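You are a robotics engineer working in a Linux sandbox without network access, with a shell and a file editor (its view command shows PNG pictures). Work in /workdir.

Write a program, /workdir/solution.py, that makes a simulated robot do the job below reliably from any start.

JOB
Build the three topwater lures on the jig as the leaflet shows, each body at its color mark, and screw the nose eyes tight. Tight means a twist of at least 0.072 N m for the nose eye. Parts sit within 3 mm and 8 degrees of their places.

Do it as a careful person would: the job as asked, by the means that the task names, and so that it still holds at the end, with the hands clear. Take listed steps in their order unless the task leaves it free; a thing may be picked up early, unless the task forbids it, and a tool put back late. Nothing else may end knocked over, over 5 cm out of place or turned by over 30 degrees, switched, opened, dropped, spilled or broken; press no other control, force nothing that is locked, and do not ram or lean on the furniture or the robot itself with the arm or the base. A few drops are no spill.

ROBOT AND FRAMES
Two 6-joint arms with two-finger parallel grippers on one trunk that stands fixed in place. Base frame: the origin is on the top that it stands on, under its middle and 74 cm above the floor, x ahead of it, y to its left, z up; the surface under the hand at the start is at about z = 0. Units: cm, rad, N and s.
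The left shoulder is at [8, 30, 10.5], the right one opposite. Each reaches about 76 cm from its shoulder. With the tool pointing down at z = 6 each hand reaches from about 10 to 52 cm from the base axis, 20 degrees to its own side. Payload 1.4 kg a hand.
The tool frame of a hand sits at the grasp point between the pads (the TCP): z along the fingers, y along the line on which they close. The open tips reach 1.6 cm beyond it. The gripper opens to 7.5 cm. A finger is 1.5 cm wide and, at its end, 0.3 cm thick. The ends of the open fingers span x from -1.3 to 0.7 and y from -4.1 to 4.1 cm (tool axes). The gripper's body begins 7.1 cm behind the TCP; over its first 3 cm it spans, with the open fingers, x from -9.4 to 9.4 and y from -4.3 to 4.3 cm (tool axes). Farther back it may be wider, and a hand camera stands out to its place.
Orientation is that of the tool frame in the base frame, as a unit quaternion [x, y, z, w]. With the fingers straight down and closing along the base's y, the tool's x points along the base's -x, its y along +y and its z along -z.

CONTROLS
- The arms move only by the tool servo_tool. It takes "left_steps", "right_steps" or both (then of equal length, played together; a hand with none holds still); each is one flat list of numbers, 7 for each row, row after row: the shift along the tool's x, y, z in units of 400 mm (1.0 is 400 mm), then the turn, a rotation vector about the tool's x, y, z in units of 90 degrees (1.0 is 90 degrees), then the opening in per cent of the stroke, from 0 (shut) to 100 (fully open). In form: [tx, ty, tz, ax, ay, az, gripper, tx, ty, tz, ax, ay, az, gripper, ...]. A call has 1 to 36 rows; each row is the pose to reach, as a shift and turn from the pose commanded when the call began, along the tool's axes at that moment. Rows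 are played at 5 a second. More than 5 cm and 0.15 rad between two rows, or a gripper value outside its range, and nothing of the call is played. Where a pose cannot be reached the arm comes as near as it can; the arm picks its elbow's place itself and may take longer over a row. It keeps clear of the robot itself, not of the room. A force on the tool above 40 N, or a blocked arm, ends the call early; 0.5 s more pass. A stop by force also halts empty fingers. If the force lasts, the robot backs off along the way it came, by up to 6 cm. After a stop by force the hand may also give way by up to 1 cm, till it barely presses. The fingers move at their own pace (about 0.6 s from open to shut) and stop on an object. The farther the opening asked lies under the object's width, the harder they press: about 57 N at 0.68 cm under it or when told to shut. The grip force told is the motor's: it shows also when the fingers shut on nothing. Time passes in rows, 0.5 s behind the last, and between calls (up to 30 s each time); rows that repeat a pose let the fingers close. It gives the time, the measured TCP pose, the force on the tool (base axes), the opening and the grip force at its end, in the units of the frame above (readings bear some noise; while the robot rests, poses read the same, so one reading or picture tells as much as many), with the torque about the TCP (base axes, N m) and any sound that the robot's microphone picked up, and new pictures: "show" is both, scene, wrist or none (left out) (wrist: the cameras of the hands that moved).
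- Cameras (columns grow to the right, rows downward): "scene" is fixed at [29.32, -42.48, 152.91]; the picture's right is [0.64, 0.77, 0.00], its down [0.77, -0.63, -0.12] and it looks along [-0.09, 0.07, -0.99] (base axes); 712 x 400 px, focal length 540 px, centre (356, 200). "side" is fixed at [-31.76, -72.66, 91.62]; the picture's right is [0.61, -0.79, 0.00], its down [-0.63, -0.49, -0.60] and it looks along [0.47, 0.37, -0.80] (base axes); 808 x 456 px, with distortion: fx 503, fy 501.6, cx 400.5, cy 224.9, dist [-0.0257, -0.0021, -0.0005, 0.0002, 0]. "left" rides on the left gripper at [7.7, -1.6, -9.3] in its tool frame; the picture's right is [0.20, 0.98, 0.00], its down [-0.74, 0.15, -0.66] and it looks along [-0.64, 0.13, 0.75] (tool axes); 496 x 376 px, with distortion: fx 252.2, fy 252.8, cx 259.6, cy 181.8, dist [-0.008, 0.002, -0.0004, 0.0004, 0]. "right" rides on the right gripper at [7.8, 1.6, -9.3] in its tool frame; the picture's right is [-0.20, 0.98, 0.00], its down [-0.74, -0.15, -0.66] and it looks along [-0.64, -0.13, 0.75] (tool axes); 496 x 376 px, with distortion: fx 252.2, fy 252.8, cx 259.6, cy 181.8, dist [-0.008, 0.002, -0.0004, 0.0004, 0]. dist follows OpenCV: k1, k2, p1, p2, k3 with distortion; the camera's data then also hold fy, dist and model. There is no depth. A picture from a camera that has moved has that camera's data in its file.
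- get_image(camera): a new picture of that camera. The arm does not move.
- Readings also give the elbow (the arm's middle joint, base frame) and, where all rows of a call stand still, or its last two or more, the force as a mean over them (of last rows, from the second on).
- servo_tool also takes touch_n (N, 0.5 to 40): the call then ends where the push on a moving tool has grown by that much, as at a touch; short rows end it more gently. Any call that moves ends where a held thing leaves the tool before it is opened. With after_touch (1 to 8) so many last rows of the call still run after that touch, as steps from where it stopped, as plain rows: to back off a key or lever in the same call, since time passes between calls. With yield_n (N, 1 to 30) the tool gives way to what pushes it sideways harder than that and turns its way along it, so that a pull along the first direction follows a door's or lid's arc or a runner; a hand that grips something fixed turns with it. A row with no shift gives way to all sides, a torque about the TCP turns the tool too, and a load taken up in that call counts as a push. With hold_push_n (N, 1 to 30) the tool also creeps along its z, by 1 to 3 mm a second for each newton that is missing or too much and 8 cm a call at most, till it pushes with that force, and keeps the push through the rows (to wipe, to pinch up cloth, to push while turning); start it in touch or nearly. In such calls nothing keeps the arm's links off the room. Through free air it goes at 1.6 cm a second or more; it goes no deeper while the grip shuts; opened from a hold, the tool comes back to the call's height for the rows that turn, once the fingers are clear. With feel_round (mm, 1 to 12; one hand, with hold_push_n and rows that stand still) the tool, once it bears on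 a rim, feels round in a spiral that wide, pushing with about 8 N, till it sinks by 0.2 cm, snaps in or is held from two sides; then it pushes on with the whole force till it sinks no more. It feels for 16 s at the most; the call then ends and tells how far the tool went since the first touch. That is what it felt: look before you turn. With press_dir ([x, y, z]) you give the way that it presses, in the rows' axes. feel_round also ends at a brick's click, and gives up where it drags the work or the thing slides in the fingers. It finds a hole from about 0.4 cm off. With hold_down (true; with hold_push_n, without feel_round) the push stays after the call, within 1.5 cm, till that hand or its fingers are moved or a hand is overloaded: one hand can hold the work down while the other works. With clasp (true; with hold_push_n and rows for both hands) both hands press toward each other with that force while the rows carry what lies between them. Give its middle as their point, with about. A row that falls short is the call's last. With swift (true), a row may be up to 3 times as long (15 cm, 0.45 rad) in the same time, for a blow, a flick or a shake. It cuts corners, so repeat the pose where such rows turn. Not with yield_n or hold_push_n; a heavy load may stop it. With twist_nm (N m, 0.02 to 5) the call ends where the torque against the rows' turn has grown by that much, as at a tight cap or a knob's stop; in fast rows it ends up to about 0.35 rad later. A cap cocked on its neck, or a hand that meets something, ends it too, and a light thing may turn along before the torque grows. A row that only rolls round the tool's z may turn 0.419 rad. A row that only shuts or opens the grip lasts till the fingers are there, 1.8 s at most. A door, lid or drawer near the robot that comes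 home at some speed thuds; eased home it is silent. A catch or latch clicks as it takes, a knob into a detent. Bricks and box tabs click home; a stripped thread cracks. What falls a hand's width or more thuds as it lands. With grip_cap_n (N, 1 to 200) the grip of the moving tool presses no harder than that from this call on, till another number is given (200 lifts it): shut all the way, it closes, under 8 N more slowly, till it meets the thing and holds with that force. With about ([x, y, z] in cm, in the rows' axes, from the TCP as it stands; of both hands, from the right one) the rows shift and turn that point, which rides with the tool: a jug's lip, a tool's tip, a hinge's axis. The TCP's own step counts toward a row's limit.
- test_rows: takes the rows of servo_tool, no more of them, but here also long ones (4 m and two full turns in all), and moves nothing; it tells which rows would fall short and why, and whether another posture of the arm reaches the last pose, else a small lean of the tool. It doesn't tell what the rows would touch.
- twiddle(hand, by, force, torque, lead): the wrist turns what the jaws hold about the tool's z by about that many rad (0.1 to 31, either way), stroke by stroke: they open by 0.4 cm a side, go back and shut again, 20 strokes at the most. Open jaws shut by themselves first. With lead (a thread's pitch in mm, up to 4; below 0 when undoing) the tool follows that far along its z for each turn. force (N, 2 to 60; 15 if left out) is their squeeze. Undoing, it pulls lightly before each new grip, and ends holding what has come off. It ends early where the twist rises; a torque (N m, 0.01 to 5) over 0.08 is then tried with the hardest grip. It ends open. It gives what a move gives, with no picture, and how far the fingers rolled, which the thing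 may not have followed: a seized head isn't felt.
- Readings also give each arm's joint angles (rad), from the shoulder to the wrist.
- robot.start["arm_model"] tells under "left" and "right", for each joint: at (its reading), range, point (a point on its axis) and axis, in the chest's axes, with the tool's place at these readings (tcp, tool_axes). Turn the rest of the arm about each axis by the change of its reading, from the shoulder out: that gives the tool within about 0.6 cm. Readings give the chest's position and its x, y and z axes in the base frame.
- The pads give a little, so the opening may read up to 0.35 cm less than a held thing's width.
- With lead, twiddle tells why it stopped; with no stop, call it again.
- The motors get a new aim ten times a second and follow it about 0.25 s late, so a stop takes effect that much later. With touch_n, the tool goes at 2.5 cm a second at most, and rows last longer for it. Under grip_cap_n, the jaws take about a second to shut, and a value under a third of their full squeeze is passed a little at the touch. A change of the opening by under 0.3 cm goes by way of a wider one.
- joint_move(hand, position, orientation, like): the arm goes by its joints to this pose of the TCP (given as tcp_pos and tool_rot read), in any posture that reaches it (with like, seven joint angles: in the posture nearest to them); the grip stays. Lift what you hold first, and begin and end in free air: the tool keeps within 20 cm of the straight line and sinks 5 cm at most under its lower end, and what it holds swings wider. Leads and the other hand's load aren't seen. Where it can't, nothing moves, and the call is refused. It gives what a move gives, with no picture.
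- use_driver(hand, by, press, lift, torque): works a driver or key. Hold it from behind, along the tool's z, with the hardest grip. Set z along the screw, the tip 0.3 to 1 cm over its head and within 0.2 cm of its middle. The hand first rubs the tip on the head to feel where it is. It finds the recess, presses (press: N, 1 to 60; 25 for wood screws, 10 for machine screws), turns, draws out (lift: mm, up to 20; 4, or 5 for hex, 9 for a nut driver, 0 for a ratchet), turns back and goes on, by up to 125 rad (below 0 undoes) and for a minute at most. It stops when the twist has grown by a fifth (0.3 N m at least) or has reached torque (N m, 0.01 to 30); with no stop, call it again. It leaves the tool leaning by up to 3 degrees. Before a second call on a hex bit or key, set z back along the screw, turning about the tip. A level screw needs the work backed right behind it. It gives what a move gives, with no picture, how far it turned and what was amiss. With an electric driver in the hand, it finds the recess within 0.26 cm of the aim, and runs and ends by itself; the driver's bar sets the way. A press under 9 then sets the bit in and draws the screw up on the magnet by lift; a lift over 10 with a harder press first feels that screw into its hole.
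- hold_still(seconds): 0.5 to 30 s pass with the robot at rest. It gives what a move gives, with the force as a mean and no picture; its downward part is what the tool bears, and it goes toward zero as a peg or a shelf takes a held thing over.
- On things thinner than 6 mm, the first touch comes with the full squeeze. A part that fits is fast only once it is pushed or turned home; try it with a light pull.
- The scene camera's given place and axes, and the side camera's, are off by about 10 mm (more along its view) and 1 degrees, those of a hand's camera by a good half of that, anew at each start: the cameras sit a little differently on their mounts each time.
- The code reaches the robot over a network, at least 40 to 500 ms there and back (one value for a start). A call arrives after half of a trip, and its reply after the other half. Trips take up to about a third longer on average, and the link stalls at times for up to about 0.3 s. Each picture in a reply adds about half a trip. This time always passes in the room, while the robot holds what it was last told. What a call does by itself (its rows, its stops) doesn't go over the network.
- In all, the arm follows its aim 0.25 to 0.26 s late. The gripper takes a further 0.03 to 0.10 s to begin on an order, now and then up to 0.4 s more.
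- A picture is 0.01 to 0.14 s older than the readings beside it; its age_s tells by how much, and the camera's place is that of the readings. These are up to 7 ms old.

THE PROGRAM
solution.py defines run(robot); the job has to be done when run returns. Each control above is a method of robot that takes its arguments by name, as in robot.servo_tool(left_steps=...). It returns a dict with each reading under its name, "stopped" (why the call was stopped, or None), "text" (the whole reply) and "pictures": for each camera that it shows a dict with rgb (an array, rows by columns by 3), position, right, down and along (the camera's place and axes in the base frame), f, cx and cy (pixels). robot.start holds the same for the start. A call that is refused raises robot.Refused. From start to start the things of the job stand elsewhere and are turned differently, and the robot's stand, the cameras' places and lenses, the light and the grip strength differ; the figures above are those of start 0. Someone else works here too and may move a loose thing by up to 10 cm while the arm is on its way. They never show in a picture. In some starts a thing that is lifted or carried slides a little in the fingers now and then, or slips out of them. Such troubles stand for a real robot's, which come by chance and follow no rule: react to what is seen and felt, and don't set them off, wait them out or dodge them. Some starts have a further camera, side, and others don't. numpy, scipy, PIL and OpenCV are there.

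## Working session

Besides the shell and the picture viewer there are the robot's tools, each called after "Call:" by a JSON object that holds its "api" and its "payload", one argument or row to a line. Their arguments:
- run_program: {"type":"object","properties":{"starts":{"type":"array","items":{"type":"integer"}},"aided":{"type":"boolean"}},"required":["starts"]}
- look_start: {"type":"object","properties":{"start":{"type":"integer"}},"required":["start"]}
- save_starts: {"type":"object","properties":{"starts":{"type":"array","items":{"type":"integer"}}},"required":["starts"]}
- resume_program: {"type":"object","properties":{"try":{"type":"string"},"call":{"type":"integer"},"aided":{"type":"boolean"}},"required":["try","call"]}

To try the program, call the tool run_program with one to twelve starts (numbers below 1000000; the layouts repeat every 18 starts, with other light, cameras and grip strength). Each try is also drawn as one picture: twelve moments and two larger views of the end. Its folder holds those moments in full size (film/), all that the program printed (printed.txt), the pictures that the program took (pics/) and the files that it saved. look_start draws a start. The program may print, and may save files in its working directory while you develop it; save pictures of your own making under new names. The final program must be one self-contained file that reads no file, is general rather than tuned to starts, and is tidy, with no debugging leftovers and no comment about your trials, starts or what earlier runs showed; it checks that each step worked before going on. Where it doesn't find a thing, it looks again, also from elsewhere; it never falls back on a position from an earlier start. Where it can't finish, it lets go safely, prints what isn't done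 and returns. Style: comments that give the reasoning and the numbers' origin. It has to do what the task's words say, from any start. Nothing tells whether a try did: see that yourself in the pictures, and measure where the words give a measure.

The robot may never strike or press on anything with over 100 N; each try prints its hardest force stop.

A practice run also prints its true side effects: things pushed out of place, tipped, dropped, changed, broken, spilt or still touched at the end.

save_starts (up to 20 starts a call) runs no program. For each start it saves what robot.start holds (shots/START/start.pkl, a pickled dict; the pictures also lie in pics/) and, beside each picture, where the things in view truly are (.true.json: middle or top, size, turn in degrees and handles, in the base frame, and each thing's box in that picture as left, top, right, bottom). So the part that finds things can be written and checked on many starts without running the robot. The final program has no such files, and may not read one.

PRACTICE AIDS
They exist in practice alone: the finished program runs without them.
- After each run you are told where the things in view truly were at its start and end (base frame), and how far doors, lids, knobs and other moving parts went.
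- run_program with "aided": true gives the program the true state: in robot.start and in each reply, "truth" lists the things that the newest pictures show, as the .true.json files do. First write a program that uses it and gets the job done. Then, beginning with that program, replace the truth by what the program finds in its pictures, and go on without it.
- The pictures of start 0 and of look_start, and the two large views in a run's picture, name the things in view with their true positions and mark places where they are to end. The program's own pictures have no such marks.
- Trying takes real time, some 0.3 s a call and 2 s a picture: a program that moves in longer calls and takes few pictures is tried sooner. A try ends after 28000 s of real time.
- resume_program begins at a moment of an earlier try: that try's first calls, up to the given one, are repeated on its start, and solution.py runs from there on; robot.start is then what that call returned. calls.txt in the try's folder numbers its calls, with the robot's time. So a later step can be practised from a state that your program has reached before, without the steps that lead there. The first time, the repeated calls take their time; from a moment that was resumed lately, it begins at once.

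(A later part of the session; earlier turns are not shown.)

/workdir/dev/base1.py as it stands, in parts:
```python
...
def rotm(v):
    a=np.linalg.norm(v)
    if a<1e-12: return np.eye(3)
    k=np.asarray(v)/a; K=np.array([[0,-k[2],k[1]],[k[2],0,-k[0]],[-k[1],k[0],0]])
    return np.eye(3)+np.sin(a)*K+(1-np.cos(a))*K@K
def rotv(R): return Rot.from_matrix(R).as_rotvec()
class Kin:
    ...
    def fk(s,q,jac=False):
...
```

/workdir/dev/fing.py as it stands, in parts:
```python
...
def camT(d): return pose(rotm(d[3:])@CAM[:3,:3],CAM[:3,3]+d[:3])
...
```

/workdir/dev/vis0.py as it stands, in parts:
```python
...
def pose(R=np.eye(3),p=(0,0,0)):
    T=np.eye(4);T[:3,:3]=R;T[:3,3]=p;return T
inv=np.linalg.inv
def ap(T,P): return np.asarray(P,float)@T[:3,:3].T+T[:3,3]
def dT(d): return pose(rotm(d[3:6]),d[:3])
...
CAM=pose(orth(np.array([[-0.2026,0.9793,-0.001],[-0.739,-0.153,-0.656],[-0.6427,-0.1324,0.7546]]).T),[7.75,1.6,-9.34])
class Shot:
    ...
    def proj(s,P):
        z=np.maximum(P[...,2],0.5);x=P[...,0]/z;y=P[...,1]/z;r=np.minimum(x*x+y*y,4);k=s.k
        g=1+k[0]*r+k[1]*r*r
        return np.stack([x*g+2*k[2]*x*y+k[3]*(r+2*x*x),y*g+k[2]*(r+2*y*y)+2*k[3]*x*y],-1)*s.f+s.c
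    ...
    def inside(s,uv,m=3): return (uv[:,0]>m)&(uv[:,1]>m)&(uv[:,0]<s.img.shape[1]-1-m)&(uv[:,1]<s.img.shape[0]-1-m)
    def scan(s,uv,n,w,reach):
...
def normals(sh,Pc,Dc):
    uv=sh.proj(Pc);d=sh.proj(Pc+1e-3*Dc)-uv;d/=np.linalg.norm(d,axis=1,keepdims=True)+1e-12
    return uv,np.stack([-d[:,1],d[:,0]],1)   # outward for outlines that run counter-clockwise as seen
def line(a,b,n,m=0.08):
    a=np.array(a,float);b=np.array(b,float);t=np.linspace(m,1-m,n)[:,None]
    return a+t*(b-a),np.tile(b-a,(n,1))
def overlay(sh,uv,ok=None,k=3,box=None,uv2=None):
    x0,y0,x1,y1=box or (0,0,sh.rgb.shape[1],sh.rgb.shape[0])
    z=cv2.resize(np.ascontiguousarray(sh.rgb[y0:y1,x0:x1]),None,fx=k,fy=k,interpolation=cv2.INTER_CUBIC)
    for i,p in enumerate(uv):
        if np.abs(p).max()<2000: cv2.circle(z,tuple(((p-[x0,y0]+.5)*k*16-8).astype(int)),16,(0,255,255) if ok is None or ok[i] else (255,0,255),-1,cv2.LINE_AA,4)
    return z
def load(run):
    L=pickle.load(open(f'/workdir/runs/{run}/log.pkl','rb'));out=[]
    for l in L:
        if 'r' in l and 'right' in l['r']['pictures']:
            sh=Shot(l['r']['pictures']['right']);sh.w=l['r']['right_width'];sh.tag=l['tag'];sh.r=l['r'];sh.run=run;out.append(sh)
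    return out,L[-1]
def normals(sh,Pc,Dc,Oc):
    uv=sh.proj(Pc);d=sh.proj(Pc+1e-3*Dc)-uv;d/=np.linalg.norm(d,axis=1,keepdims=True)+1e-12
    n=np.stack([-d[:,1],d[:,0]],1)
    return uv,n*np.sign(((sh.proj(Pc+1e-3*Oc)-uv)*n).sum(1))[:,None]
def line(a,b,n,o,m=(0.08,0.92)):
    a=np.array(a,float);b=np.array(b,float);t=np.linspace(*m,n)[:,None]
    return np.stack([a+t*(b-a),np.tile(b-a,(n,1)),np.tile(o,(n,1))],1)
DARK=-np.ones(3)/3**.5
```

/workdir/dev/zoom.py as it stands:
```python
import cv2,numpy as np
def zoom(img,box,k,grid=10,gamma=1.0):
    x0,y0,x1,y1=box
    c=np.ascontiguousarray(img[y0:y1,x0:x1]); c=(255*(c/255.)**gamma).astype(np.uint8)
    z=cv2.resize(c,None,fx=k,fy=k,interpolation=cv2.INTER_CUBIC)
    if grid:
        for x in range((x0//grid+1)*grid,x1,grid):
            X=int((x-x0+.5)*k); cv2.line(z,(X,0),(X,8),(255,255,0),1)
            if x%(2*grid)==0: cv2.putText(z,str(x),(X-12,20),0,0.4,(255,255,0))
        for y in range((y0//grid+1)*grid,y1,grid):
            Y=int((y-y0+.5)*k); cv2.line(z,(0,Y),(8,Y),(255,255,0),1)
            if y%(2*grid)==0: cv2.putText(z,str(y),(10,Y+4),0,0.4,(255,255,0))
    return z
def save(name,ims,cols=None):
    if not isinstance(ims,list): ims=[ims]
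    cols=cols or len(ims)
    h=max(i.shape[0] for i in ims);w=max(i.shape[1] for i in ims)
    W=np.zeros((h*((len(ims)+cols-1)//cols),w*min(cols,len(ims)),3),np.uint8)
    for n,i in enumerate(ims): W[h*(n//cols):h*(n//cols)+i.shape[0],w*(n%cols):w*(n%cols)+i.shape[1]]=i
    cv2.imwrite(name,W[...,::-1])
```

```bash
cd /workdir; cat > dev/bundle.py <<'EOF'
import sys;sys.path.insert(0,'dev')
from vis0 import *
from zoom import save
from scipy.spatial import ConvexHull
from fing import camT
G,MM=pickle.load(open('dev/fing.pkl','rb'))
def unit(v): v=np.array(v,float);return v/np.linalg.norm(v)
TINT=dict(wood=unit([1,0.2,-1.2]),orange=unit([1,-.8,-.7]),green=unit([-1,2,-1]),white=unit([-.3,0,1]),light=-DARK,dark=DARK,red=unit([1,-2,0]),yellow=unit([.5,.8,-2]),brass=unit([.5,0,-2]),any=np.zeros(3))
def finger_hulls(w):
    tip=[[.6,0,1.6],[.6,.28,1.6],[-.7,0,1.5],[-.7,.28,1.5],[.6,.76,-1.2],[.6,.05,-1.2],[-3,.1,-1.2],[-3,.76,-1.2]]
    up=tip[4:]+[[.6,2.5,-5.3],[.75,.2,-5.9],[-5.4,.2,-3.8],[-5.4,2.5,-5.3],[.75,3.2,-7.1],[.75,.2,-7.1],[-7,.2,-7.1],[-7,3.2,-7.1]]
    out=[(np.array(v)+[0,w/2,0])*[1,s,1] for s in(-1,1) for v in(tip,up)]
    out.append([[x,y,z] for x in(-8,.7) for y in(-7,7) for z in(-12,-6.6)])
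    return [ConvexHull(v).equations for v in out]
def blocked(eye,P,eq,m=0.15):
    a=eq[:,:3]@eye+eq[:,3]-m;b=(P-eye)@eq[:,:3].T
    with np.errstate(divide='ignore',invalid='ignore'): t=-a/b
    return np.where(b<0,t,0).max(1)<np.where(b>0,t,1).min(1).clip(None,1)
def contour(prof,eye,n):
    """samples (segment position, angle) of the outline of a convex turned shape"""
    pr=np.r_[[[0,prof[0][1]]],prof,[[0,prof[-1][1]]]];d=np.diff(pr,axis=0);nr,nz=d[:,1],-d[:,0]
    rho=np.hypot(*eye[:2]);al=np.arccos(np.clip((nr*pr[:-1,0]-nz*(eye[2]-pr[:-1,1]))/np.maximum(nr*rho,1e-9),-1,1))
    nodes=[]
    for i in range(1,len(al)):
        nodes+=[(i,al[i-1]),(i,al[i])]
    nodes=np.array(nodes);r=pr[nodes[:,0].astype(int)]
    L=np.hypot(np.linalg.norm(np.diff(r,axis=0),axis=1)*(np.abs(np.sin(nodes[1:,1]))>1e-6),np.diff(nodes[:,1])*r[1:,0])
    cs=np.r_[0,np.cumsum(L)];s=(np.arange(n)+.5)/n*cs[-1];k=np.searchsorted(cs,s)-1;f=((s-cs[k])/L[k])[:,None]
    x=nodes[k]*(1-f)+nodes[k+1]*f;arc=k%2==0
    a0=np.arctan2(eye[1],eye[0])
    return np.r_[x[:,0],x[:,0]],np.r_[a0+x[:,1],a0-x[:,1]],np.r_[arc,arc]
def sor_pts(prof,u,a):
    pr=np.array(prof,float);k=np.arange(len(pr))+1;r=np.interp(u,k,pr[:,0]);z=np.interp(u,k,pr[:,1])
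    return np.c_[r*np.cos(a),r*np.sin(a),z]
def sor_edges(prof,u,a,arc):
    P=sor_pts(prof,u,a);D=np.where(arc[:,None],sor_pts(prof,u,a+1e-3),sor_pts(prof,u+1e-3,a))-P;D/=np.linalg.norm(D,axis=1,keepdims=True)
    return np.stack([P,D,P-[0,0,(prof[0][1]+prof[-1][1])/2]],1)
def sor_hull(prof,at):
    a=np.arange(12)*np.pi/6;return ConvexHull(np.array([[r*np.cos(x),r*np.sin(x),z] for r,z in prof for x in a])+at).equations
def rect(cx,cy,hx,hy,z,nx,ny,m=(.15,.85)):
    return np.concatenate([line([cx-hx,cy+s*hy,z],[cx+hx,cy+s*hy,z],nx,[0,s,0],m) for s in(-1,1)]+[line([cx+s*hx,cy-hy,z],[cx+s*hx,cy+hy,z],ny,[s,0,0],m) for s in(-1,1)])
def box(cx,cy,hx,hy,h,eye,n):
    out=[];c=np.array([cx,cy,0]);H=np.array([hx,hy,0])
    for ax in(0,1):
        for s in(-1,1):
            o=np.eye(3)[ax]*s;t=np.eye(3)[1-ax];near=(eye-c)@o>H[ax]
            m=c+o*H[ax]+[0,0,0 if near else h];out.append((line(m-t*H[1-ax],m+t*H[1-ax],n,o,(.03,.97)),'foot' if near else 'rim'))
            m=c+o*H[ax]+[0,0,h];out.append((line(m-t*H[1-ax],m+t*H[1-ax],n,o,(.03,.97)),'crease' if near else None))
    return out
TH=dict(jig=dict(pitch=8,mx=1.8,my=1.0,mc=-1.6,sx=.75,sy=.25,sc=1.0,hx=12.5,hy=3.2,h=2.2),
 A=dict(hx=9.5,hy=9.5,cx=0,cy=0,b0=.55,b1=.88,b2=1.13,b3=1.28,b4=1.35,o0=.55,o1=.88,o2=1.13,o3=1.28,o4=1.35,h0=1.35,h1=1.3,h2=1.1,h3=.85,h4=.5,c0=.75,c1=.75,cz1=.8,c2=.4,cz2=1.4),
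 B=dict(hx=9.8,hy=9.8,cx=-3.6,cy=-3.5,pr=.45,e0=-5.52,e1=-.9,e2=3.7,r0=.45,r1=.63,r2=.7,n0=.65,nz=.8,n1=.35,nz1=1.3))
def solids(o,t):
    if o=='A':
        z5=lambda h:np.linspace(0,h,5)+1.9
        B=list(zip([t[f'b{i}'] for i in range(5)],z5(4.8)));O=list(zip([t[f'o{i}'] for i in range(5)],z5(3.8)));H=list(zip([t[f'h{i}'] for i in range(5)],z5(3)))
        C=[(t['c0'],1.9),(t['c1'],1.9+t['cz1']),(t['c2'],1.9+t['cz2'])]
        return [(B,(-6.5,0),'green'),(B,(0,0),'white'),(O,(6.5,0),'orange'),(H,(-6.5,-6.5),'dark'),(H,(0,-6.5),'yellow'),(H,(6.5,-6.5),'red')]+[(C,(x,6.5),'brass') for x in(-6.5,0,6.5)]
    if o=='B':
        be=[(t['r0'],2.7),(t['r1'],2.95),(t['r2'],3.25),(t['r1'],3.55),(t['r0'],3.8)];pe=[(t['pr'],1.9),(t['pr'],2.7)];hub=[(.55,2.7),(.55,3.7)]
        ey=[(t['n0'],2.7),(t['n0'],2.7+t['nz']),(t['n1'],2.7+t['nz1'])]
        bs=[(x,-10.15) for x in(-10.1,-3.6,2.9)];ps=[(x,y) for x in(-3.4,3.4) for y in(-3.15,3.15)];es=[(-10.36,t[f'e{i}']) for i in range(3)]
        return [(be,p,'red') for p in bs]+[(pe,p,'dark') for p in bs+ps+es]+[(hub,p,None) for p in ps]+[(ey,p,'brass') for p in es]
    return []
def model(o,t,eye,fix=None):
    """list of (edges,tint,label,owner); fix keeps the sample structure"""
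    out=[];st=[]
    if o=='jig':
        for i,c in enumerate(['light','orange','green']):
            x=(i-1)*t['pitch'];out.append((rect(x,t['mc'],t['mx'],t['my'],2.2,10,6),c,'mark',-1));out.append((rect(x,t['sc'],t['sx'],t['sy'],2.2,5,1,(.25,.75)) ,'dark','slot',-1))
            out[-1][0][-2:,0,1]=t['sc']
        for e,k in box(0,0,t['hx'],t['hy'],2.2,eye,20):
            if k=='rim': out.append((e,'dark',k,-1))
    else:
        for e,k in box(t['cx'],t['cy'],t['hx'],t['hy'],1.9,eye,24):
            if k in('rim','foot'): out.append((e,'wood',k,-1))
        for i,(pr,p,c) in enumerate(solids(o,t)):
            if c is None: continue
            s=fix[len(st)] if fix else contour(np.array(pr),eye-np.r_[p,0],18 if pr[-1][1]-pr[0][1]>2 else 8);st.append(s)
            e=sor_edges(pr,*s);e[:,0,:2]+=p;out.append((e,c,c,i))
    return out,st
def flat(m): return np.concatenate([x[0] for x in m]),np.concatenate([np.tile(TINT[x[1]],(len(x[0]),1)) for x in m]),np.concatenate([[x[2]]*len(x[0]) for x in m]),np.concatenate([[x[3]]*len(x[0]) for x in m])
def visible(sh,T,o,t,E,own):
    eye=inv(T)[:3,3];Pc=ap(T,E[:,0]);ok=(Pc[:,2]>2)&sh.inside(sh.proj(Pc));Pt=ap(sh.mount,Pc)
    for eq in finger_hulls(sh.w): ok&=~blocked(sh.mount[:3,3],Pt,eq)
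    for i,(pr,p,c) in enumerate(solids(o,t)): ok&=~(blocked(eye,E[:,0],sor_hull(pr,np.r_[p,0]),0.05)&(own!=i))
    return ok
def geo(sh,T,E): return normals(sh,ap(T,E[:,0]),E[:,1]@T[:3,:3].T,E[:,2]@T[:3,:3].T)
def coarse(sh,T,o,t,span=60):
    m,_=model(o,t,inv(T)[:3,3]);E,W,lab,own=flat(m);ok=(ap(T,E[:,0])[:,2]>3)&sh.inside(sh.proj(ap(T,E[:,0])),-40);E=E[ok];W=W[ok]
    g=cv2.GaussianBlur(sh.img,(0,0),2.5);gx=np.pad(cv2.Sobel(g,-1,1,0)/8,((1,1),(1,1),(0,0)));gy=np.pad(cv2.Sobel(g,-1,0,1)/8,((1,1),(1,1),(0,0)))
    best=(-1,None);r=np.radians(np.arange(-9,9.1,.75))
    for roll in np.radians([-6,-3,0,3,6]):
        T1=dT(np.r_[0,0,0,0,0,roll])@T;uv,n=geo(sh,T1,E);P=ap(T1,E[:,0])
        ws=np.array([[a,b,0] for a in r for b in r]);q=sh.proj(np.einsum('kij,nj->kni',Rot.from_rotvec(ws).as_matrix(),P)).round().astype(int)+1
        x=q[...,0].clip(0,497);y=q[...,1].clip(0,377)
        sc=np.clip(-((gx[y,x]*W).sum(2)*n[:,0]+(gy[y,x]*W).sum(2)*n[:,1]),0,5).sum(1)
        if sc.max()>best[0]: best=(sc.max(),dT(np.r_[0,0,0,ws[sc.argmax()]])@T1)
    return best[1]
def observe(sh,T,o,t,reach):
    eye=inv(T)[:3,3];m,st=model(o,t,eye);E,W,lab,own=flat(m);ok=visible(sh,T,o,t,E,own);uv,n=geo(sh,T,E)
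    d=np.zeros(len(E));b=d.copy();d[ok],b[ok]=sh.scan(uv[ok],n[ok],W[ok],reach)
    return dict(eye=eye,st=st,tg=uv+d[:,None]*n,n=n,ok=ok&(b>4),vis=ok,E=E,lab=lab,d=d,uv=uv)
def posefit(sh,T,o,t,reaches):
    for reach in reaches:
        ob=observe(sh,T,o,t,reach);k=ob['ok']
        for it in range(3):
            f=lambda d:((sh.proj(ap(dT(d)@T,ob['E'][k,0]))-ob['tg'][k])*ob['n'][k]).sum(1)
            r=f(np.zeros(6));J=np.array([(f(e*1e-5)-r)/1e-5 for e in np.eye(6)]).T;w=1/(1+(r/(.2*reach))**2)
            T=dT(-np.linalg.solve(J.T@(J*w[:,None])+np.diag([3,3,3,300,300,300]),J.T@(w*r)))@T
    return T
def rz(a): return rotm([0,0,np.radians(a)])
if __name__=='__main__':
    o=sys.argv[1];t=TH[o];shots=[]
    for s in(0,3,13,16):
        S,tr=load(f'006_start{s}');tr=tr['truth']
        th=json=__import__('json').load(open(f'shots/{s}/pics/000_scene.true.json'))['things']
        c=np.mean([x['centre'] for x in th if x['name']=='propeller'],0)
        W={'jig':pose(rz(tr['jy']),tr['J']*[1,1,0]),'A':pose(rz(tr['ay']),tr['A']*[1,1,0]),'B':pose(rz(tr['by']),c*[1,1,0])}[o]
        for sh in S:
            if sh.tag==o:
                sh.mount=camT(MM[s]);sh.W=W;sh.s=s;T=inv(sh.T@inv(CAM)@sh.mount)@W;sh.T0=T
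                sh.X=posefit(sh,coarse(sh,T,o,t),o,t,[14,10,8,6,6,4]);shots.append(sh)
    keys=[k for k in t if k not in('h',) and not(o=='jig' and k=='hx')]
    from scipy.optimize._numdiff import approx_derivative
    for reach in[8,6,4,3,3,2,2]:
        obs=[observe(sh,sh.X,o,t,reach) for sh in shots]
        for it in range(2):
            nk=len(keys)+2;H=np.eye(nk+6*len(shots))*1.;g=np.zeros(len(H));rs=[]
            for i,(sh,ob) in enumerate(zip(shots,obs)):
                k=ob['ok']
                def f(x):
                    tt=dict(t);tt.update({a:t[a]+v for a,v in zip(keys,x)})
                    P=flat(model(o,tt,ob['eye'],ob['st'])[0])[0][k,0] if x[:nk].any() else P0
                    uv=sh.proj(ap(dT(x[nk:])@sh.X,P))
                    return ((uv-ob['tg'][k])*ob['n'][k]).sum(1)
                P0=flat(model(o,t,ob['eye'],ob['st'])[0])[0][k,0]
                r=f(np.zeros(nk+6));J=np.array([(f(e*1e-5)-r)/1e-5 for e in np.eye(nk+6)]).T;w=1/(1+(r/(.2*reach))**2)
                ix=np.r_[:nk,nk+6*i:nk+6*i+6];H[np.ix_(ix,ix)]+=J.T@(J*w[:,None]);g[ix]+=J.T@(w*r);rs.append(r);sh.res=r;sh.lab=ob['lab'][k]
            x=-np.linalg.solve(H,g);t.update({a:t[a]+v for a,v in zip(keys,x)})
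            for i,sh in enumerate(shots): sh.X=dT(x[nk+6*i:nk+6*i+6])@sh.X
    print({k:round(float(v),3) for k,v in t.items()})
    lab=np.concatenate([sh.lab for sh in shots]);r=np.concatenate(rs)
    print({str(l):(round(np.median(r[lab==l]),2),round(np.median(np.abs(r[lab==l])),2)) for l in set(lab)})
    for sh in shots:
        read=sh.T@inv(CAM);true=sh.W@inv(sh.X)@inv(sh.mount);e=inv(read)@true
        print(sh.s,len(sh.res),round(np.median(np.abs(sh.res)),2),'tool-frame err',e[:3,3].round(2),np.degrees(rotv(e[:3,:3])).round(1),'world',(true[:3,3]-read[:3,3]).round(2))
    pickle.dump([(sh.s,sh.r['right_joint angles'],sh.r['right_force'],sh.T@inv(CAM),sh.W@inv(sh.X)@inv(sh.mount)) for sh in shots],open(f'dev/err_{o}.pkl','wb'))
    ims=[]
    for sh in [shots[int(i)] for i in sys.argv[2:]]:
        ob=observe(sh,sh.X,o,t,2);v=ob['vis'];ims.append(overlay(sh,ob['uv'][v],ob['ok'][v],k=2,box=(0,0,496,300)))
    save('pics/a.png',ims,2)
EOF
time python3 dev/bundle.py jig 1 11 24 35
```

```text
{'pitch': 8.524, 'mx': 1.82, 'my': 0.815, 'mc': -2.01, 'sx': 0.744, 'sy': 0.202, 'sc': 0.577, 'hx': 12.5, 'hy': 3.2, 'h': 2.2}
{'slot': (np.float64(0.01), np.float64(0.1)), 'mark': (np.float64(0.01), np.float64(0.08)), 'rim': (np.float64(0.01), np.float64(0.09))}
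0 39 0.06 tool-frame err [0.87 0.25 1.02] [ 1.9 -3.6 -6.5] world [-0.35  0.37 -1.26]
0 152 0.08 tool-frame err [ 0.1  -0.25  0.  ] [-0.4 -1.6 -4.8] world [-0.17 -0.21 -0.  ]
0 149 0.1 tool-frame err [ 0.1  -0.23 -0.01] [-0.5 -1.9 -4.8] world [-0.17 -0.18  0.  ]
0 146 0.11 tool-frame err [ 0.08 -0.22 -0.01] [-0.6 -2.  -4.8] world [-0.14 -0.18  0.01]
0 122 0.07 tool-frame err [ 0.21 -0.19 -0.14] [-1.6 -1.3 -5. ] world [-0.3   0.04  0.1 ]
0 106 0.05 tool-frame err [ 0.26 -0.33 -0.15] [-1.5 -1.4 -4.8] world [-0.44 -0.01  0.1 ]
0 94 0.09 tool-frame err [ 0.03 -0.2  -0.17] [ 0.9 -1.5 -4.9] world [ 0.02 -0.21  0.16]
0 143 0.07 tool-frame err [-0.02 -0.24 -0.09] [ 1.2 -1.6 -5. ] world [ 0.14 -0.2   0.09]
0 100 0.09 tool-frame err [ 0.25 -0.44 -0.11] [-1.9 -0.2 -4.5] world [-0.45  0.25  0.04]
3 58 0.15 tool-frame err [1.53 0.46 1.51] [ 3.6 -1.1 -3.7] world [-0.71  0.71 -1.95]
3 135 0.07 tool-frame err [0.25 0.06 0.01] [ 1.5  1.3 -1.5] world [-0.22  0.14 -0.01]
3 129 0.06 tool-frame err [ 0.22  0.13 -0.02] [ 1.4  1.6 -1.5] world [-0.16  0.19  0.01]
3 133 0.1 tool-frame err [ 0.23  0.06 -0.02] [ 1.3  1.4 -1.4] world [-0.2   0.13  0.02]
3 112 0.08 tool-frame err [0.44 0.06 0.14] [ 1.5  0.8 -1.7] world [-0.23  0.34 -0.22]
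3 105 0.07 tool-frame err [ 0.49 -0.09  0.11] [ 1.5  0.7 -1.6] world [-0.38  0.28 -0.19]
3 99 0.06 tool-frame err [0.3  0.19 0.15] [-0.2  2.  -0.9] world [-0.31  0.06 -0.22]
3 133 0.08 tool-frame err [0.18 0.23 0.2 ] [-0.5  1.9 -1.1] world [-0.23  0.11 -0.24]
3 111 0.09 tool-frame err [ 0.34 -0.36  0.22] [ 1.6 -0.8 -1.7] world [-0.36  0.26 -0.3 ]
13 50 0.13 tool-frame err [1.04 0.35 0.64] [ 1.9 -3.8 -3.4] world [-0.63  0.52 -0.97]
13 149 0.14 tool-frame err [ 0.03 -0.08 -0.14] [-0.1 -1.5 -1.6] world [-0.05 -0.07  0.14]
13 153 0.08 tool-frame err [ 0.07 -0.09 -0.11] [-0.  -1.6 -1.5] world [-0.09 -0.07  0.11]
13 151 0.08 tool-frame err [ 0.08 -0.05 -0.13] [-0.1 -1.8 -1.6] world [-0.09 -0.03  0.13]
13 121 0.11 tool-frame err [ 0.11 -0.08 -0.12] [-1.  -1.7 -1.4] world [-0.14  0.03  0.1 ]
13 106 0.18 tool-frame err [0.22 0.03 0.03] [-0.3 -1.9 -1.4] world [-0.13  0.17 -0.07]
13 102 0.21 tool-frame err [ 0.2  -0.02 -0.32] [ 1.3 -1.3 -1.5] world [-0.23 -0.16  0.25]
13 144 0.18 tool-frame err [ 0.11 -0.08 -0.24] [ 1.3 -1.1 -1.6] world [-0.07 -0.17  0.2 ]
13 106 0.16 tool-frame err [ 0.16 -0.27 -0.02] [-1.7 -1.1 -1.2] world [-0.28  0.12 -0.03]
16 89 0.06 tool-frame err [ 0.26  0.01 -0.07] [ 1.1 -0.7  0.8] world [-0.26  0.03 -0.03]
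16 131 0.06 tool-frame err [ 0.1   0.02 -0.01] [ 1.2 -0.8  0.9] world [-0.1   0.03  0.01]
16 123 0.05 tool-frame err [ 0.13  0.   -0.09] [ 1.3 -0.5  0.9] world [-0.13  0.02  0.08]
16 86 0.06 tool-frame err [ 0.16  0.05 -0.05] [ 1.2 -0.5  0.8] world [-0.15  0.07  0.05]
16 84 0.08 tool-frame err [ 0.18  0.05 -0.04] [ 0.8 -1.   0.5] world [-0.12  0.14  0.01]
16 119 0.09 tool-frame err [ 0.22 -0.01 -0.08] [ 0.4 -1.2  0.7] world [-0.19  0.13  0.04]
16 163 0.1 tool-frame err [ 0.3   0.   -0.17] [1.1 0.4 0.9] world [-0.26 -0.2   0.09]
16 189 0.11 tool-frame err [ 0.3   0.07 -0.16] [1.2 0.7 0.9] world [-0.27 -0.2   0.08]
16 124 0.05 tool-frame err [ 0.09 -0.02 -0.06] [-0.3 -1.3  0.8] world [-0.04  0.09  0.03]
real	0m32.319s
user	0m31.086s
sys	0m0.849s
```

View /workdir/pics/a.png

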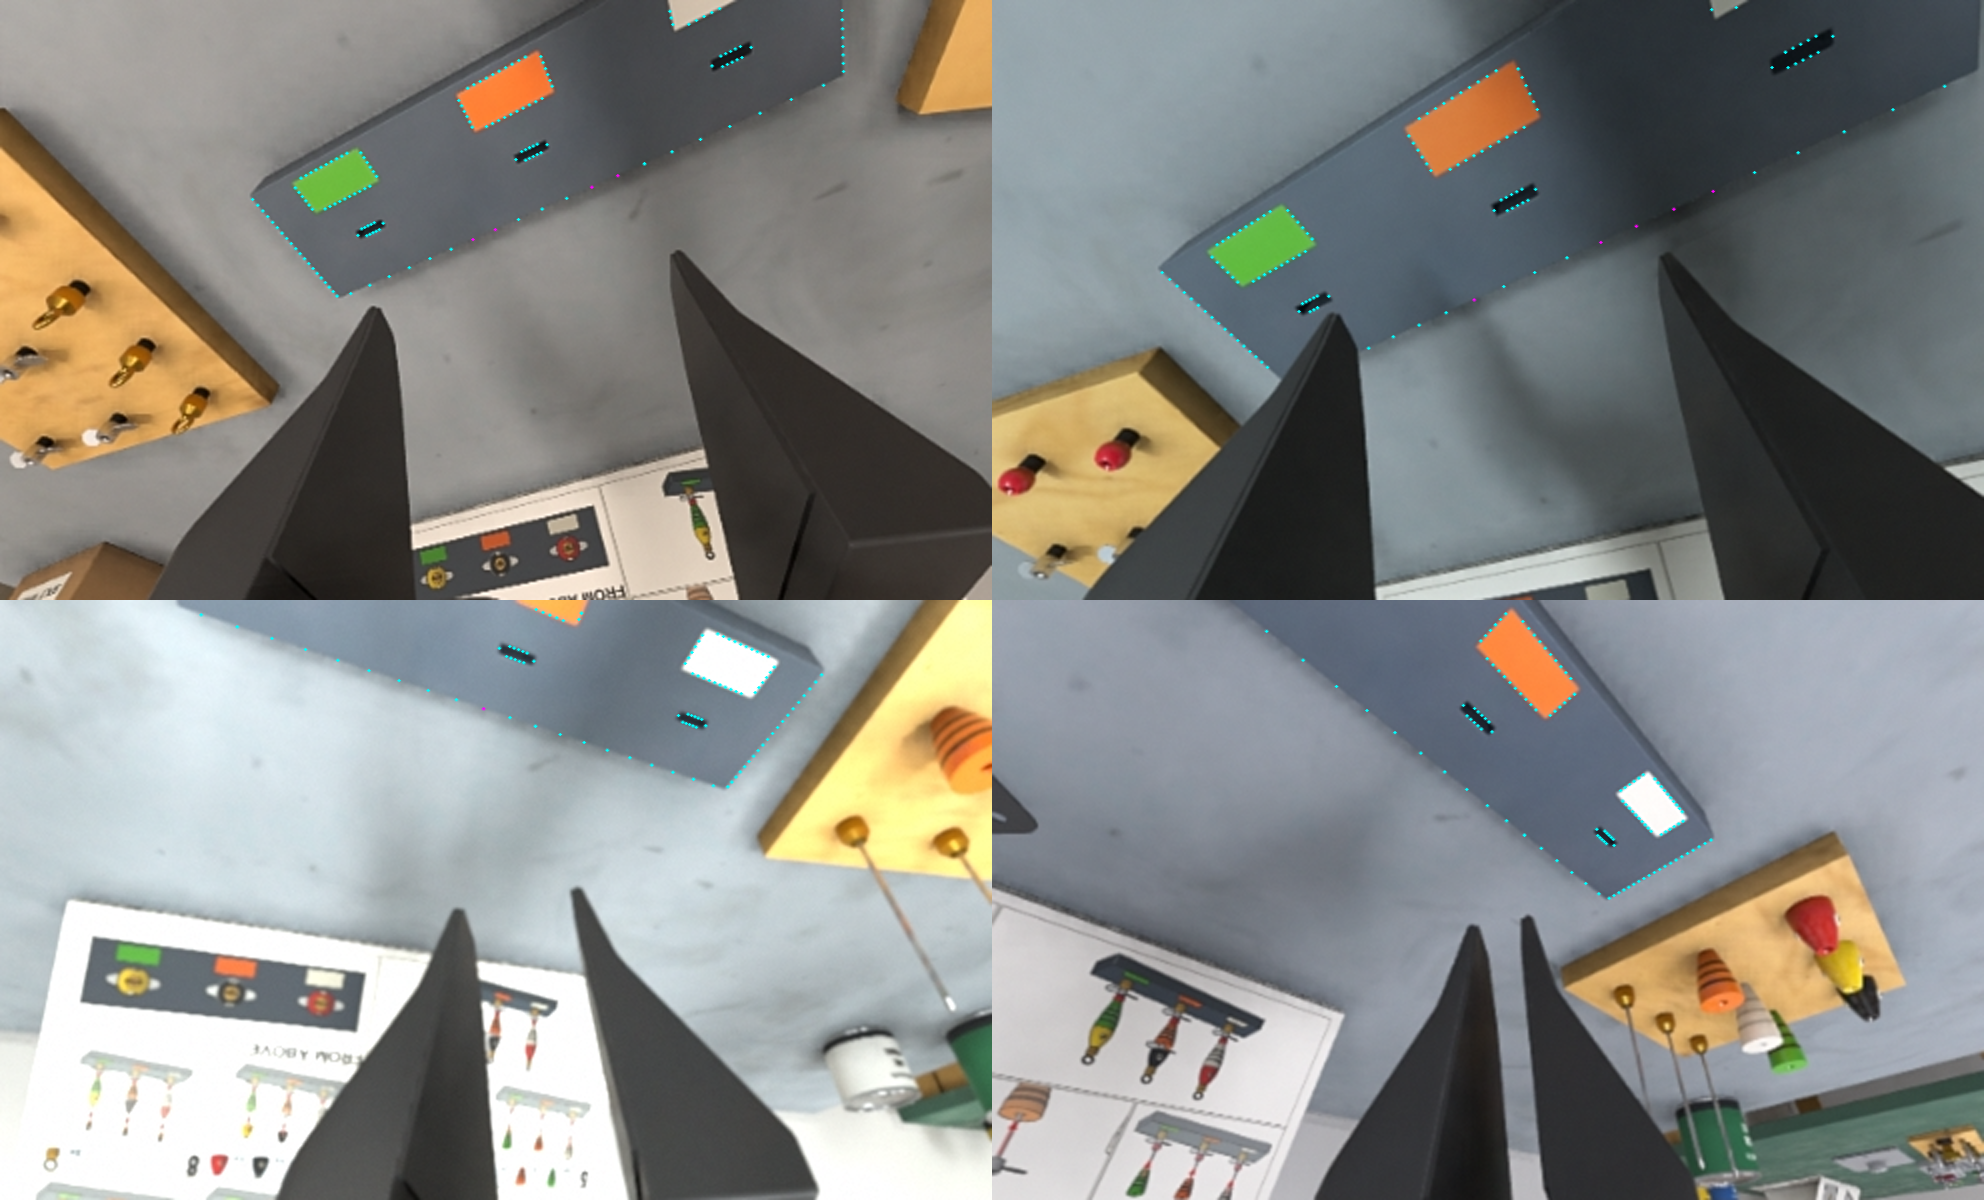

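```bash
cd /workdir
(python3 dev/bundle.py A 4 11 > dev/A.txt; cp pics/a.png pics/b.png; python3 dev/bundle.py B 4 20 > dev/B.txt); cut -c1-420 dev/A.txt | head -14; cut -c1-420 dev/B.txt | head -16;  python3 -c "
from PIL import Image
a=Image.open('pics/a.png');b=Image.open('pics/b.png');W=Image.new('RGB',(a.width,a.height*2));W.paste(a,(0,0));W.paste(b,(0,a.height));W.save('pics/a.png')"
```

```text
{'hx': 9.981, 'hy': 9.483, 'cx': -0.006, 'cy': 0.005, 'b0': 0.502, 'b1': 0.868, 'b2': 1.129, 'b3': 1.257, 'b4': 1.344, 'o0': 0.576, 'o1': 0.808, 'o2': 1.04, 'o3': 1.214, 'o4': 1.335, 'h0': 1.321, 'h1': 1.213, 'h2': 1.035, 'h3': 0.788, 'h4': 0.527, 'c0': 0.712, 'c1': 0.72, 'cz1': 0.842, 'c2': 0.42, 'cz2': 1.424}
{'foot': (np.float64(0.07), np.float64(0.11)), 'red': (np.float64(-0.01), np.float64(0.19)), 'white': (np.float64(-0.15), np.float64(0.27)), 'brass': (np.float64(0.01), np.float64(0.12)), 'rim': (np.float64(-0.0), np.float64(0.08)), 'yellow': (np.float64(-0.02), np.float64(0.18)), 'orange': (np.float64(0.02), np.float64(0.17)), 'green': (np.float64(0.28), np.float64(0.31)), 'dark': (np.float64(0.01), np.float64(0.15)
0 203 0.09 tool-frame err [-0.3   0.4   0.13] [ 0.8 -1.2 -5.1] world [-0.14  0.49 -0.  ]
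0 250 0.11 tool-frame err [-0.38  0.45  0.18] [ 0.8 -1.2 -5.2] world [-0.14  0.59 -0.11]
0 214 0.11 tool-frame err [-0.64  0.08  0.22] [ 1.2 -0.7 -4.9] world [ 0.04  0.67 -0.11]
0 245 0.11 tool-frame err [0.04 0.61 0.15] [ 0.  -1.4 -5.2] world [-0.33  0.51 -0.15]
0 233 0.14 tool-frame err [-0.22  0.4   0.25] [ 0.6 -1.3 -5.1] world [-0.1   0.47 -0.21]
0 249 0.15 tool-frame err [0.05 0.41 0.27] [ 0.1 -1.2 -4.9] world [-0.18  0.37 -0.27]
3 212 0.11 tool-frame err [ 0.65 -0.93  0.3 ] [ 2.3  2.1 -1.8] world [ 0.44 -0.95 -0.54]
3 256 0.12 tool-frame err [ 0.49 -0.92  0.23] [ 2.4  2.  -1.7] world [ 0.46 -0.91 -0.32]
3 199 0.12 tool-frame err [ 0.79 -0.73  0.15] [ 1.5  3.  -1.4] world [ 0.55 -0.9  -0.28]
3 200 0.09 tool-frame err [ 0.16 -0.87  0.3 ] [ 2.9  1.  -2.1] world [ 0.32 -0.82 -0.33]
3 234 0.15 tool-frame err [ 0.29 -1.15  0.26] [ 3.   1.5 -1.8] world [ 0.59 -1.01 -0.3 ]
3 223 0.17 tool-frame err [-0.19 -1.22  0.42] [ 3.4  0.3 -1.9] world [ 0.71 -1.02 -0.4 ]
{'hx': 9.928, 'hy': 9.454, 'cx': -3.605, 'cy': -3.659, 'pr': 0.423, 'e0': -5.458, 'e1': -1.15, 'e2': 3.152, 'r0': 0.367, 'r1': 0.577, 'r2': 0.66, 'n0': 0.611, 'nz': 0.895, 'n1': -0.111, 'nz1': 1.609}
{'dark': (np.float64(0.03), np.float64(0.18)), 'brass': (np.float64(0.02), np.float64(0.37)), 'foot': (np.float64(-0.11), np.float64(0.11)), 'rim': (np.float64(0.01), np.float64(0.07)), 'red': (np.float64(0.06), np.float64(0.2))}
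0 89 0.06 tool-frame err [ 0.17 -0.75  0.19] [-1.4 -0.9 -4.5] world [-0.72 -0.21 -0.25]
0 124 0.07 tool-frame err [ 0.02 -0.79  0.35] [-1.4 -0.8 -4.6] world [-0.71 -0.35 -0.35]
0 99 0.08 tool-frame err [ 0.26 -0.93  0.41] [-1.1 -1.2 -4.6] world [-0.77 -0.55 -0.45]
0 115 0.08 tool-frame err [-0.09 -0.64  0.45] [-1.5 -0.1 -4.6] world [-0.65 -0.15 -0.41]
0 157 0.14 tool-frame err [ 0.01 -0.61  0.4 ] [-1.5  0.  -4.5] world [-0.61 -0.04 -0.38]
0 99 0.09 tool-frame err [ 0.16 -0.72  0.41] [-1.2 -0.6 -4.4] world [-0.69 -0.2  -0.43]
0 202 0.18 tool-frame err [ 0.2  -0.68  0.39] [-0.9 -1.2 -4.4] world [-0.59 -0.35 -0.42]
3 91 0.07 tool-frame err [1.11 0.62 0.31] [ 0.4  2.5 -0.7] world [ 0.09  0.97 -0.87]
3 137 0.1 tool-frame err [0.91 0.66 0.36] [ 0.4  2.5 -0.8] world [ 0.14  0.98 -0.65]
3 86 0.08 tool-frame err [0.53 0.88 0.56] [-0.6  2.5 -0.5] world [ 0.19  0.91 -0.72]
3 117 0.08 tool-frame err [1.11 0.24 0.34] [ 1.7  2.1 -1. ] world [ 0.09  0.97 -0.68]
3 159 0.2 tool-frame err [1.2  0.28 0.28] [ 1.6  2.1 -1. ] world [ 0.11  1.08 -0.65]
3 83 0.09 tool-frame err [0.97 0.87 0.35] [ 0.7  2.6 -0.9] world [ 0.3   1.14 -0.67]
3 168 0.19 tool-frame err [0.62 1.05 0.53] [-0.1  2.6 -0.6] world [ 0.3   1.1  -0.69]
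```

View /workdir/pics/a.png

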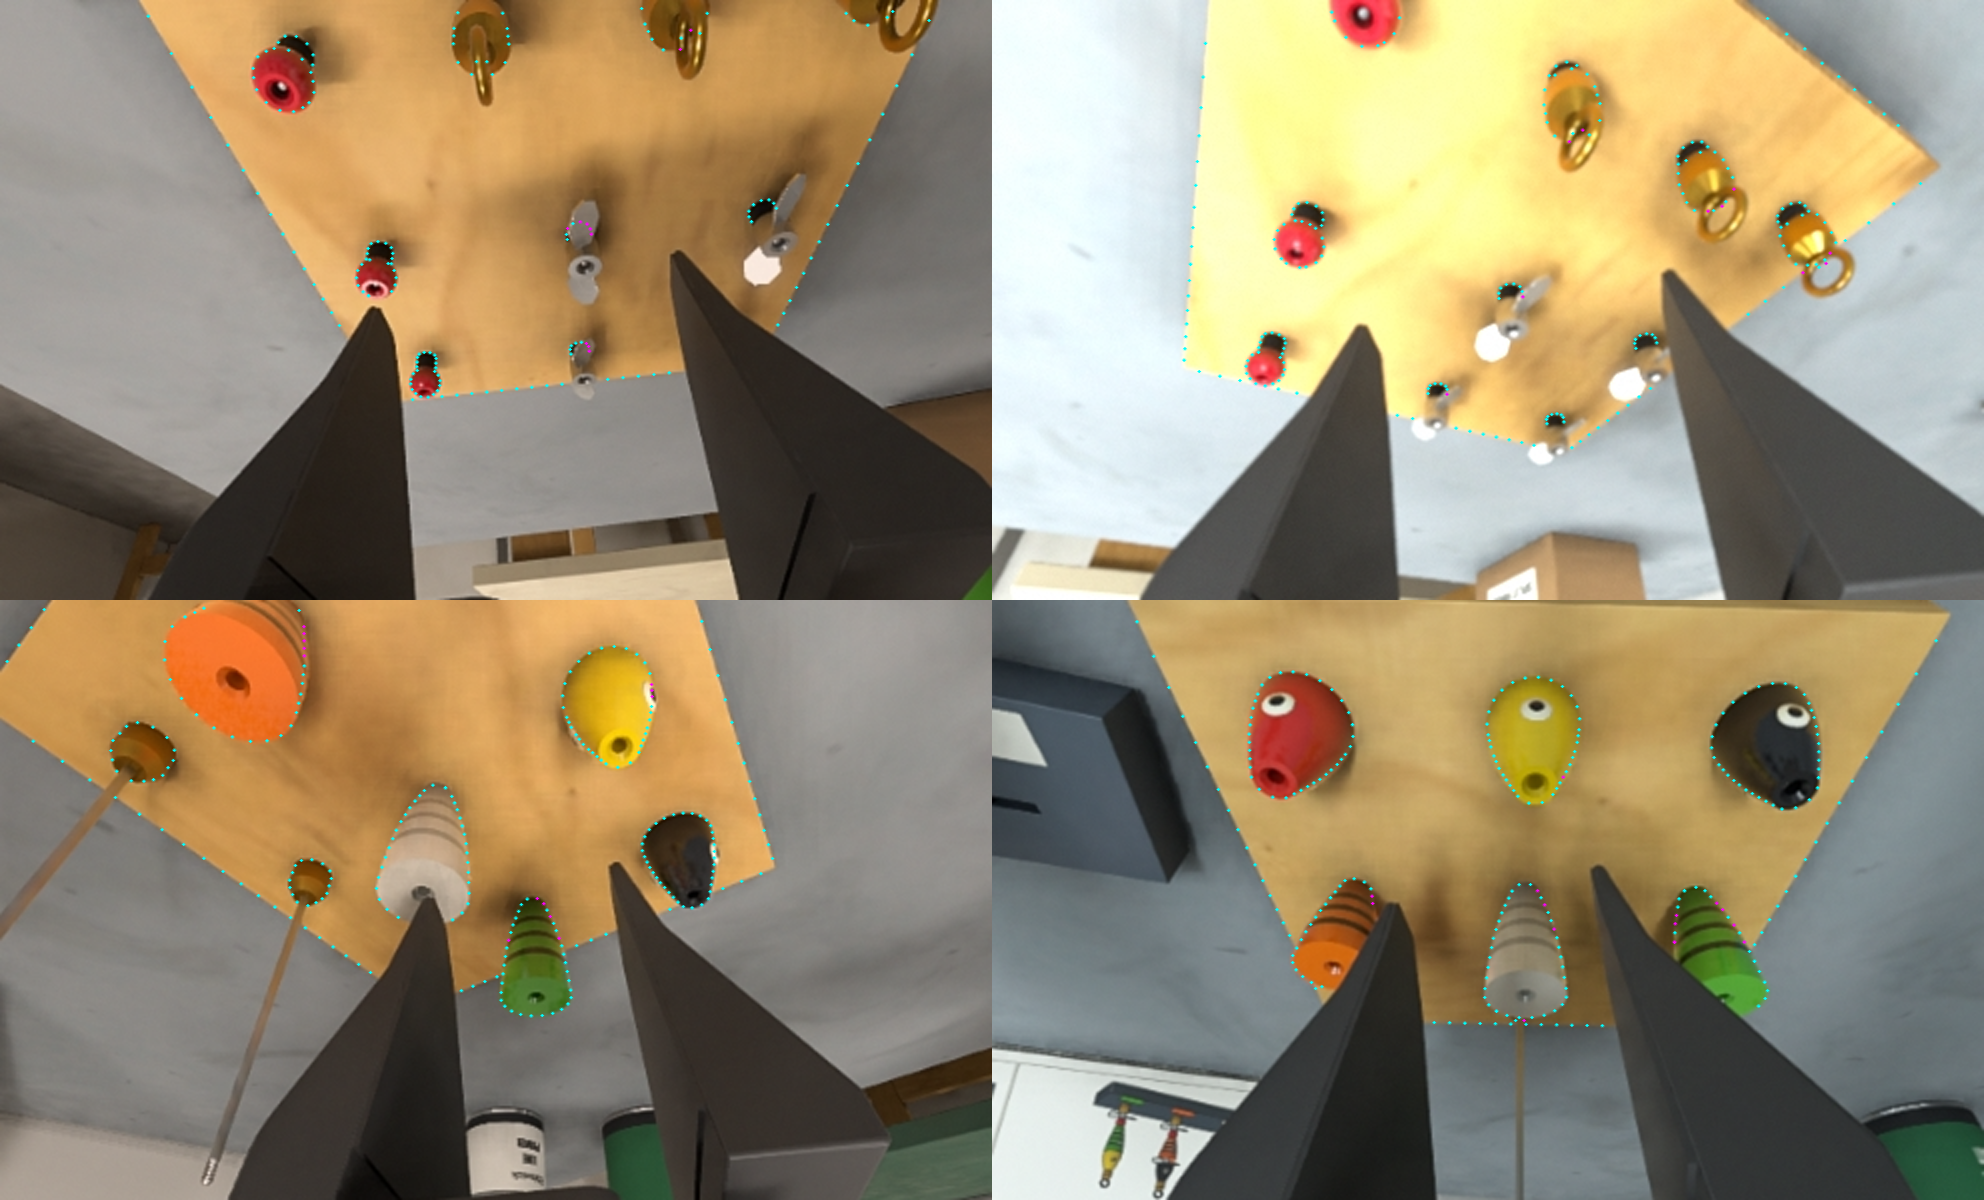

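```bash
cd /workdir
cat > dev/t3.py <<'EOF'
import sys;sys.path.insert(0,'dev')
from vis0 import *
from scipy.optimize import least_squares
D=[(o,)+x for o in['jig','A','B'] for x in pickle.load(open(f'dev/err_{o}.pkl','rb'))]
for s in(0,3,13,16):
    K=Kin(pickle.load(open(f'shots/{s}/start.pkl','rb')));d=[x for x in D if x[1]==s][1:]
    def res(x,mode,pr=True):
        r=[]
        for o,_,q,F,read,true in d:
            q=np.array(q)[K.idx];p,R,J=K.fk(q,True);tq=J[2]/40
            dq=x[:6]+(x[12:18]*tq if mode>1 else 0)
            T=pose(*K.fk(q+dq)[::-1])@inv(pose(R,p))@read
            if mode>0: T=T@dT(x[6:12])
            if mode>2: T=dT(x[18:24])@T
            if o!='jig':
                k=24 if o=='A' else 27;c=true[:3,3];true=pose(rotm([0,0,x[k+2]])@true[:3,:3],c+[x[k],x[k+1],0])
            r.append(np.r_[(T[:3,3]-true[:3,3])/.05,rotv(T[:3,:3]@true[:3,:3].T)/.004])
        r=np.array(r)
        return np.r_[r.ravel(),x/np.r_[[.05]*6,[1]*3,[.03]*3,[.03]*6,[1]*3,[.03]*3,[.05,.05,.005]*2]] if pr else r
    for mode in(0,1,2,3):
        x=least_squares(res,np.zeros(30),args=(mode,),loss='soft_l1').x;r=res(x,mode,False)
        print(s,mode,'rms cm',(r[:,:3].std(0)*.05).round(2),'deg',np.degrees(r[:,3:].std(0)*.004).round(2),'dq',x[:6].round(3),'tool',x[6:12].round(2) if mode else '', x[12:18].round(3) if mode>1 else '',x[18:24].round(3) if mode>2 else '')
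EOF
python3 dev/t3.py
```

```text
0 0 rms cm [0.08 0.07 0.28] deg [0.18 0.22 0.17] dq [ 0.    -0.009  0.013 -0.011 -0.007 -0.083] tool   
0 1 rms cm [0.07 0.06 0.08] deg [0.72 0.62 0.18] dq [-0.01   0.017 -0.017  0.015 -0.018 -0.076] tool [ 0.19 -0.02  0.13  0.01 -0.03 -0.02]  
0 2 rms cm [0.06 0.03 0.09] deg [0.32 0.5  0.17] dq [-0.006 -0.037  0.017 -0.011 -0.014 -0.074] tool [ 0.12 -0.05 -0.03  0.   -0.01 -0.02] [-0.    -0.046  0.01  -0.026  0.003 -0.001] 
0 3 rms cm [0.06 0.03 0.03] deg [0.07 0.12 0.16] dq [ 0.003  0.005 -0.    -0.023 -0.005 -0.07 ] tool [ 0.08 -0.08 -0.25 -0.    0.   -0.01] [ 0.    -0.013 -0.002 -0.007  0.025 -0.001] [-0.203  0.296 -0.453 -0.001 -0.021 -0.003]
3 0 rms cm [0.13 0.08 0.09] deg [0.71 0.32 0.13] dq [ 0.027  0.017 -0.002  0.018  0.026  0.003] tool   
3 1 rms cm [0.12 0.06 0.08] deg [0.77 0.31 0.13] dq [ 0.027  0.018 -0.014  0.026  0.02   0.002] tool [ 0.16 -0.07  0.27  0.01  0.    0.  ]  
3 2 rms cm [0.1  0.05 0.06] deg [0.68 0.39 0.13] dq [ 0.027  0.012 -0.035  0.022  0.018  0.002] tool [ 0.15 -0.08  0.23  0.01  0.01  0.  ] [ 0.    -0.001 -0.041 -0.028  0.007 -0.   ] 
3 3 rms cm [0.05 0.03 0.04] deg [0.08 0.09 0.13] dq [-0.005 -0.006  0.007  0.039  0.029 -0.011] tool [ 0.07 -0.03 -0.05 -0.   -0.   -0.  ] [-0.    -0.02   0.002 -0.01   0.052 -0.001] [ 0.715  0.071 -0.552 -0.001 -0.021  0.016]
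13 0 rms cm [0.1  0.09 0.23] deg [0.34 0.17 0.17] dq [ 0.001 -0.013  0.014 -0.013  0.    -0.024] tool   
13 1 rms cm [0.1  0.06 0.11] deg [0.68 0.51 0.18] dq [-0.006  0.01  -0.008  0.005 -0.007 -0.016] tool [ 0.17  0.   -0.02  0.   -0.03 -0.02]  
13 2 rms cm [0.09 0.05 0.11] deg [0.44 0.37 0.17] dq [-0.001 -0.043  0.012 -0.02  -0.001 -0.014] tool [ 0.12 -0.01 -0.1  -0.   -0.01 -0.01] [ 0.    -0.045 -0.011 -0.008 -0.004 -0.   ] 
13 3 rms cm [0.06 0.05 0.08] deg [0.24 0.16 0.17] dq [ 0.001  0.    -0.005 -0.02  -0.001 -0.018] tool [ 0.11  0.   -0.24 -0.   -0.   -0.01] [-0.    -0.019 -0.007 -0.001  0.012 -0.   ] [-0.179  0.14  -0.446 -0.003 -0.017 -0.004]
16 0 rms cm [0.1  0.1  0.14] deg [0.25 0.38 0.17] dq [ 0.011 -0.009  0.015 -0.01   0.022  0.025] tool   
16 1 rms cm [0.09 0.08 0.13] deg [0.33 0.36 0.17] dq [ 0.008 -0.007  0.008 -0.008  0.02   0.013] tool [0.2  0.06 0.03 0.   0.   0.01]  
16 2 rms cm [0.08 0.06 0.13] deg [0.35 0.36 0.16] dq [ 0.009 -0.012 -0.    -0.01   0.02   0.013] tool [0.2  0.06 0.05 0.   0.   0.01] [-0.    -0.001 -0.018 -0.004  0.054 -0.001] 
16 3 rms cm [0.05 0.06 0.03] deg [0.16 0.21 0.16] dq [ 0.003 -0.004  0.012 -0.007  0.019  0.016] tool [0.19 0.03 0.04 0.   0.   0.  ] [ 0.    -0.011  0.008 -0.022  0.07  -0.001] [ 0.077  0.042 -0.24  -0.001 -0.018  0.003]
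```

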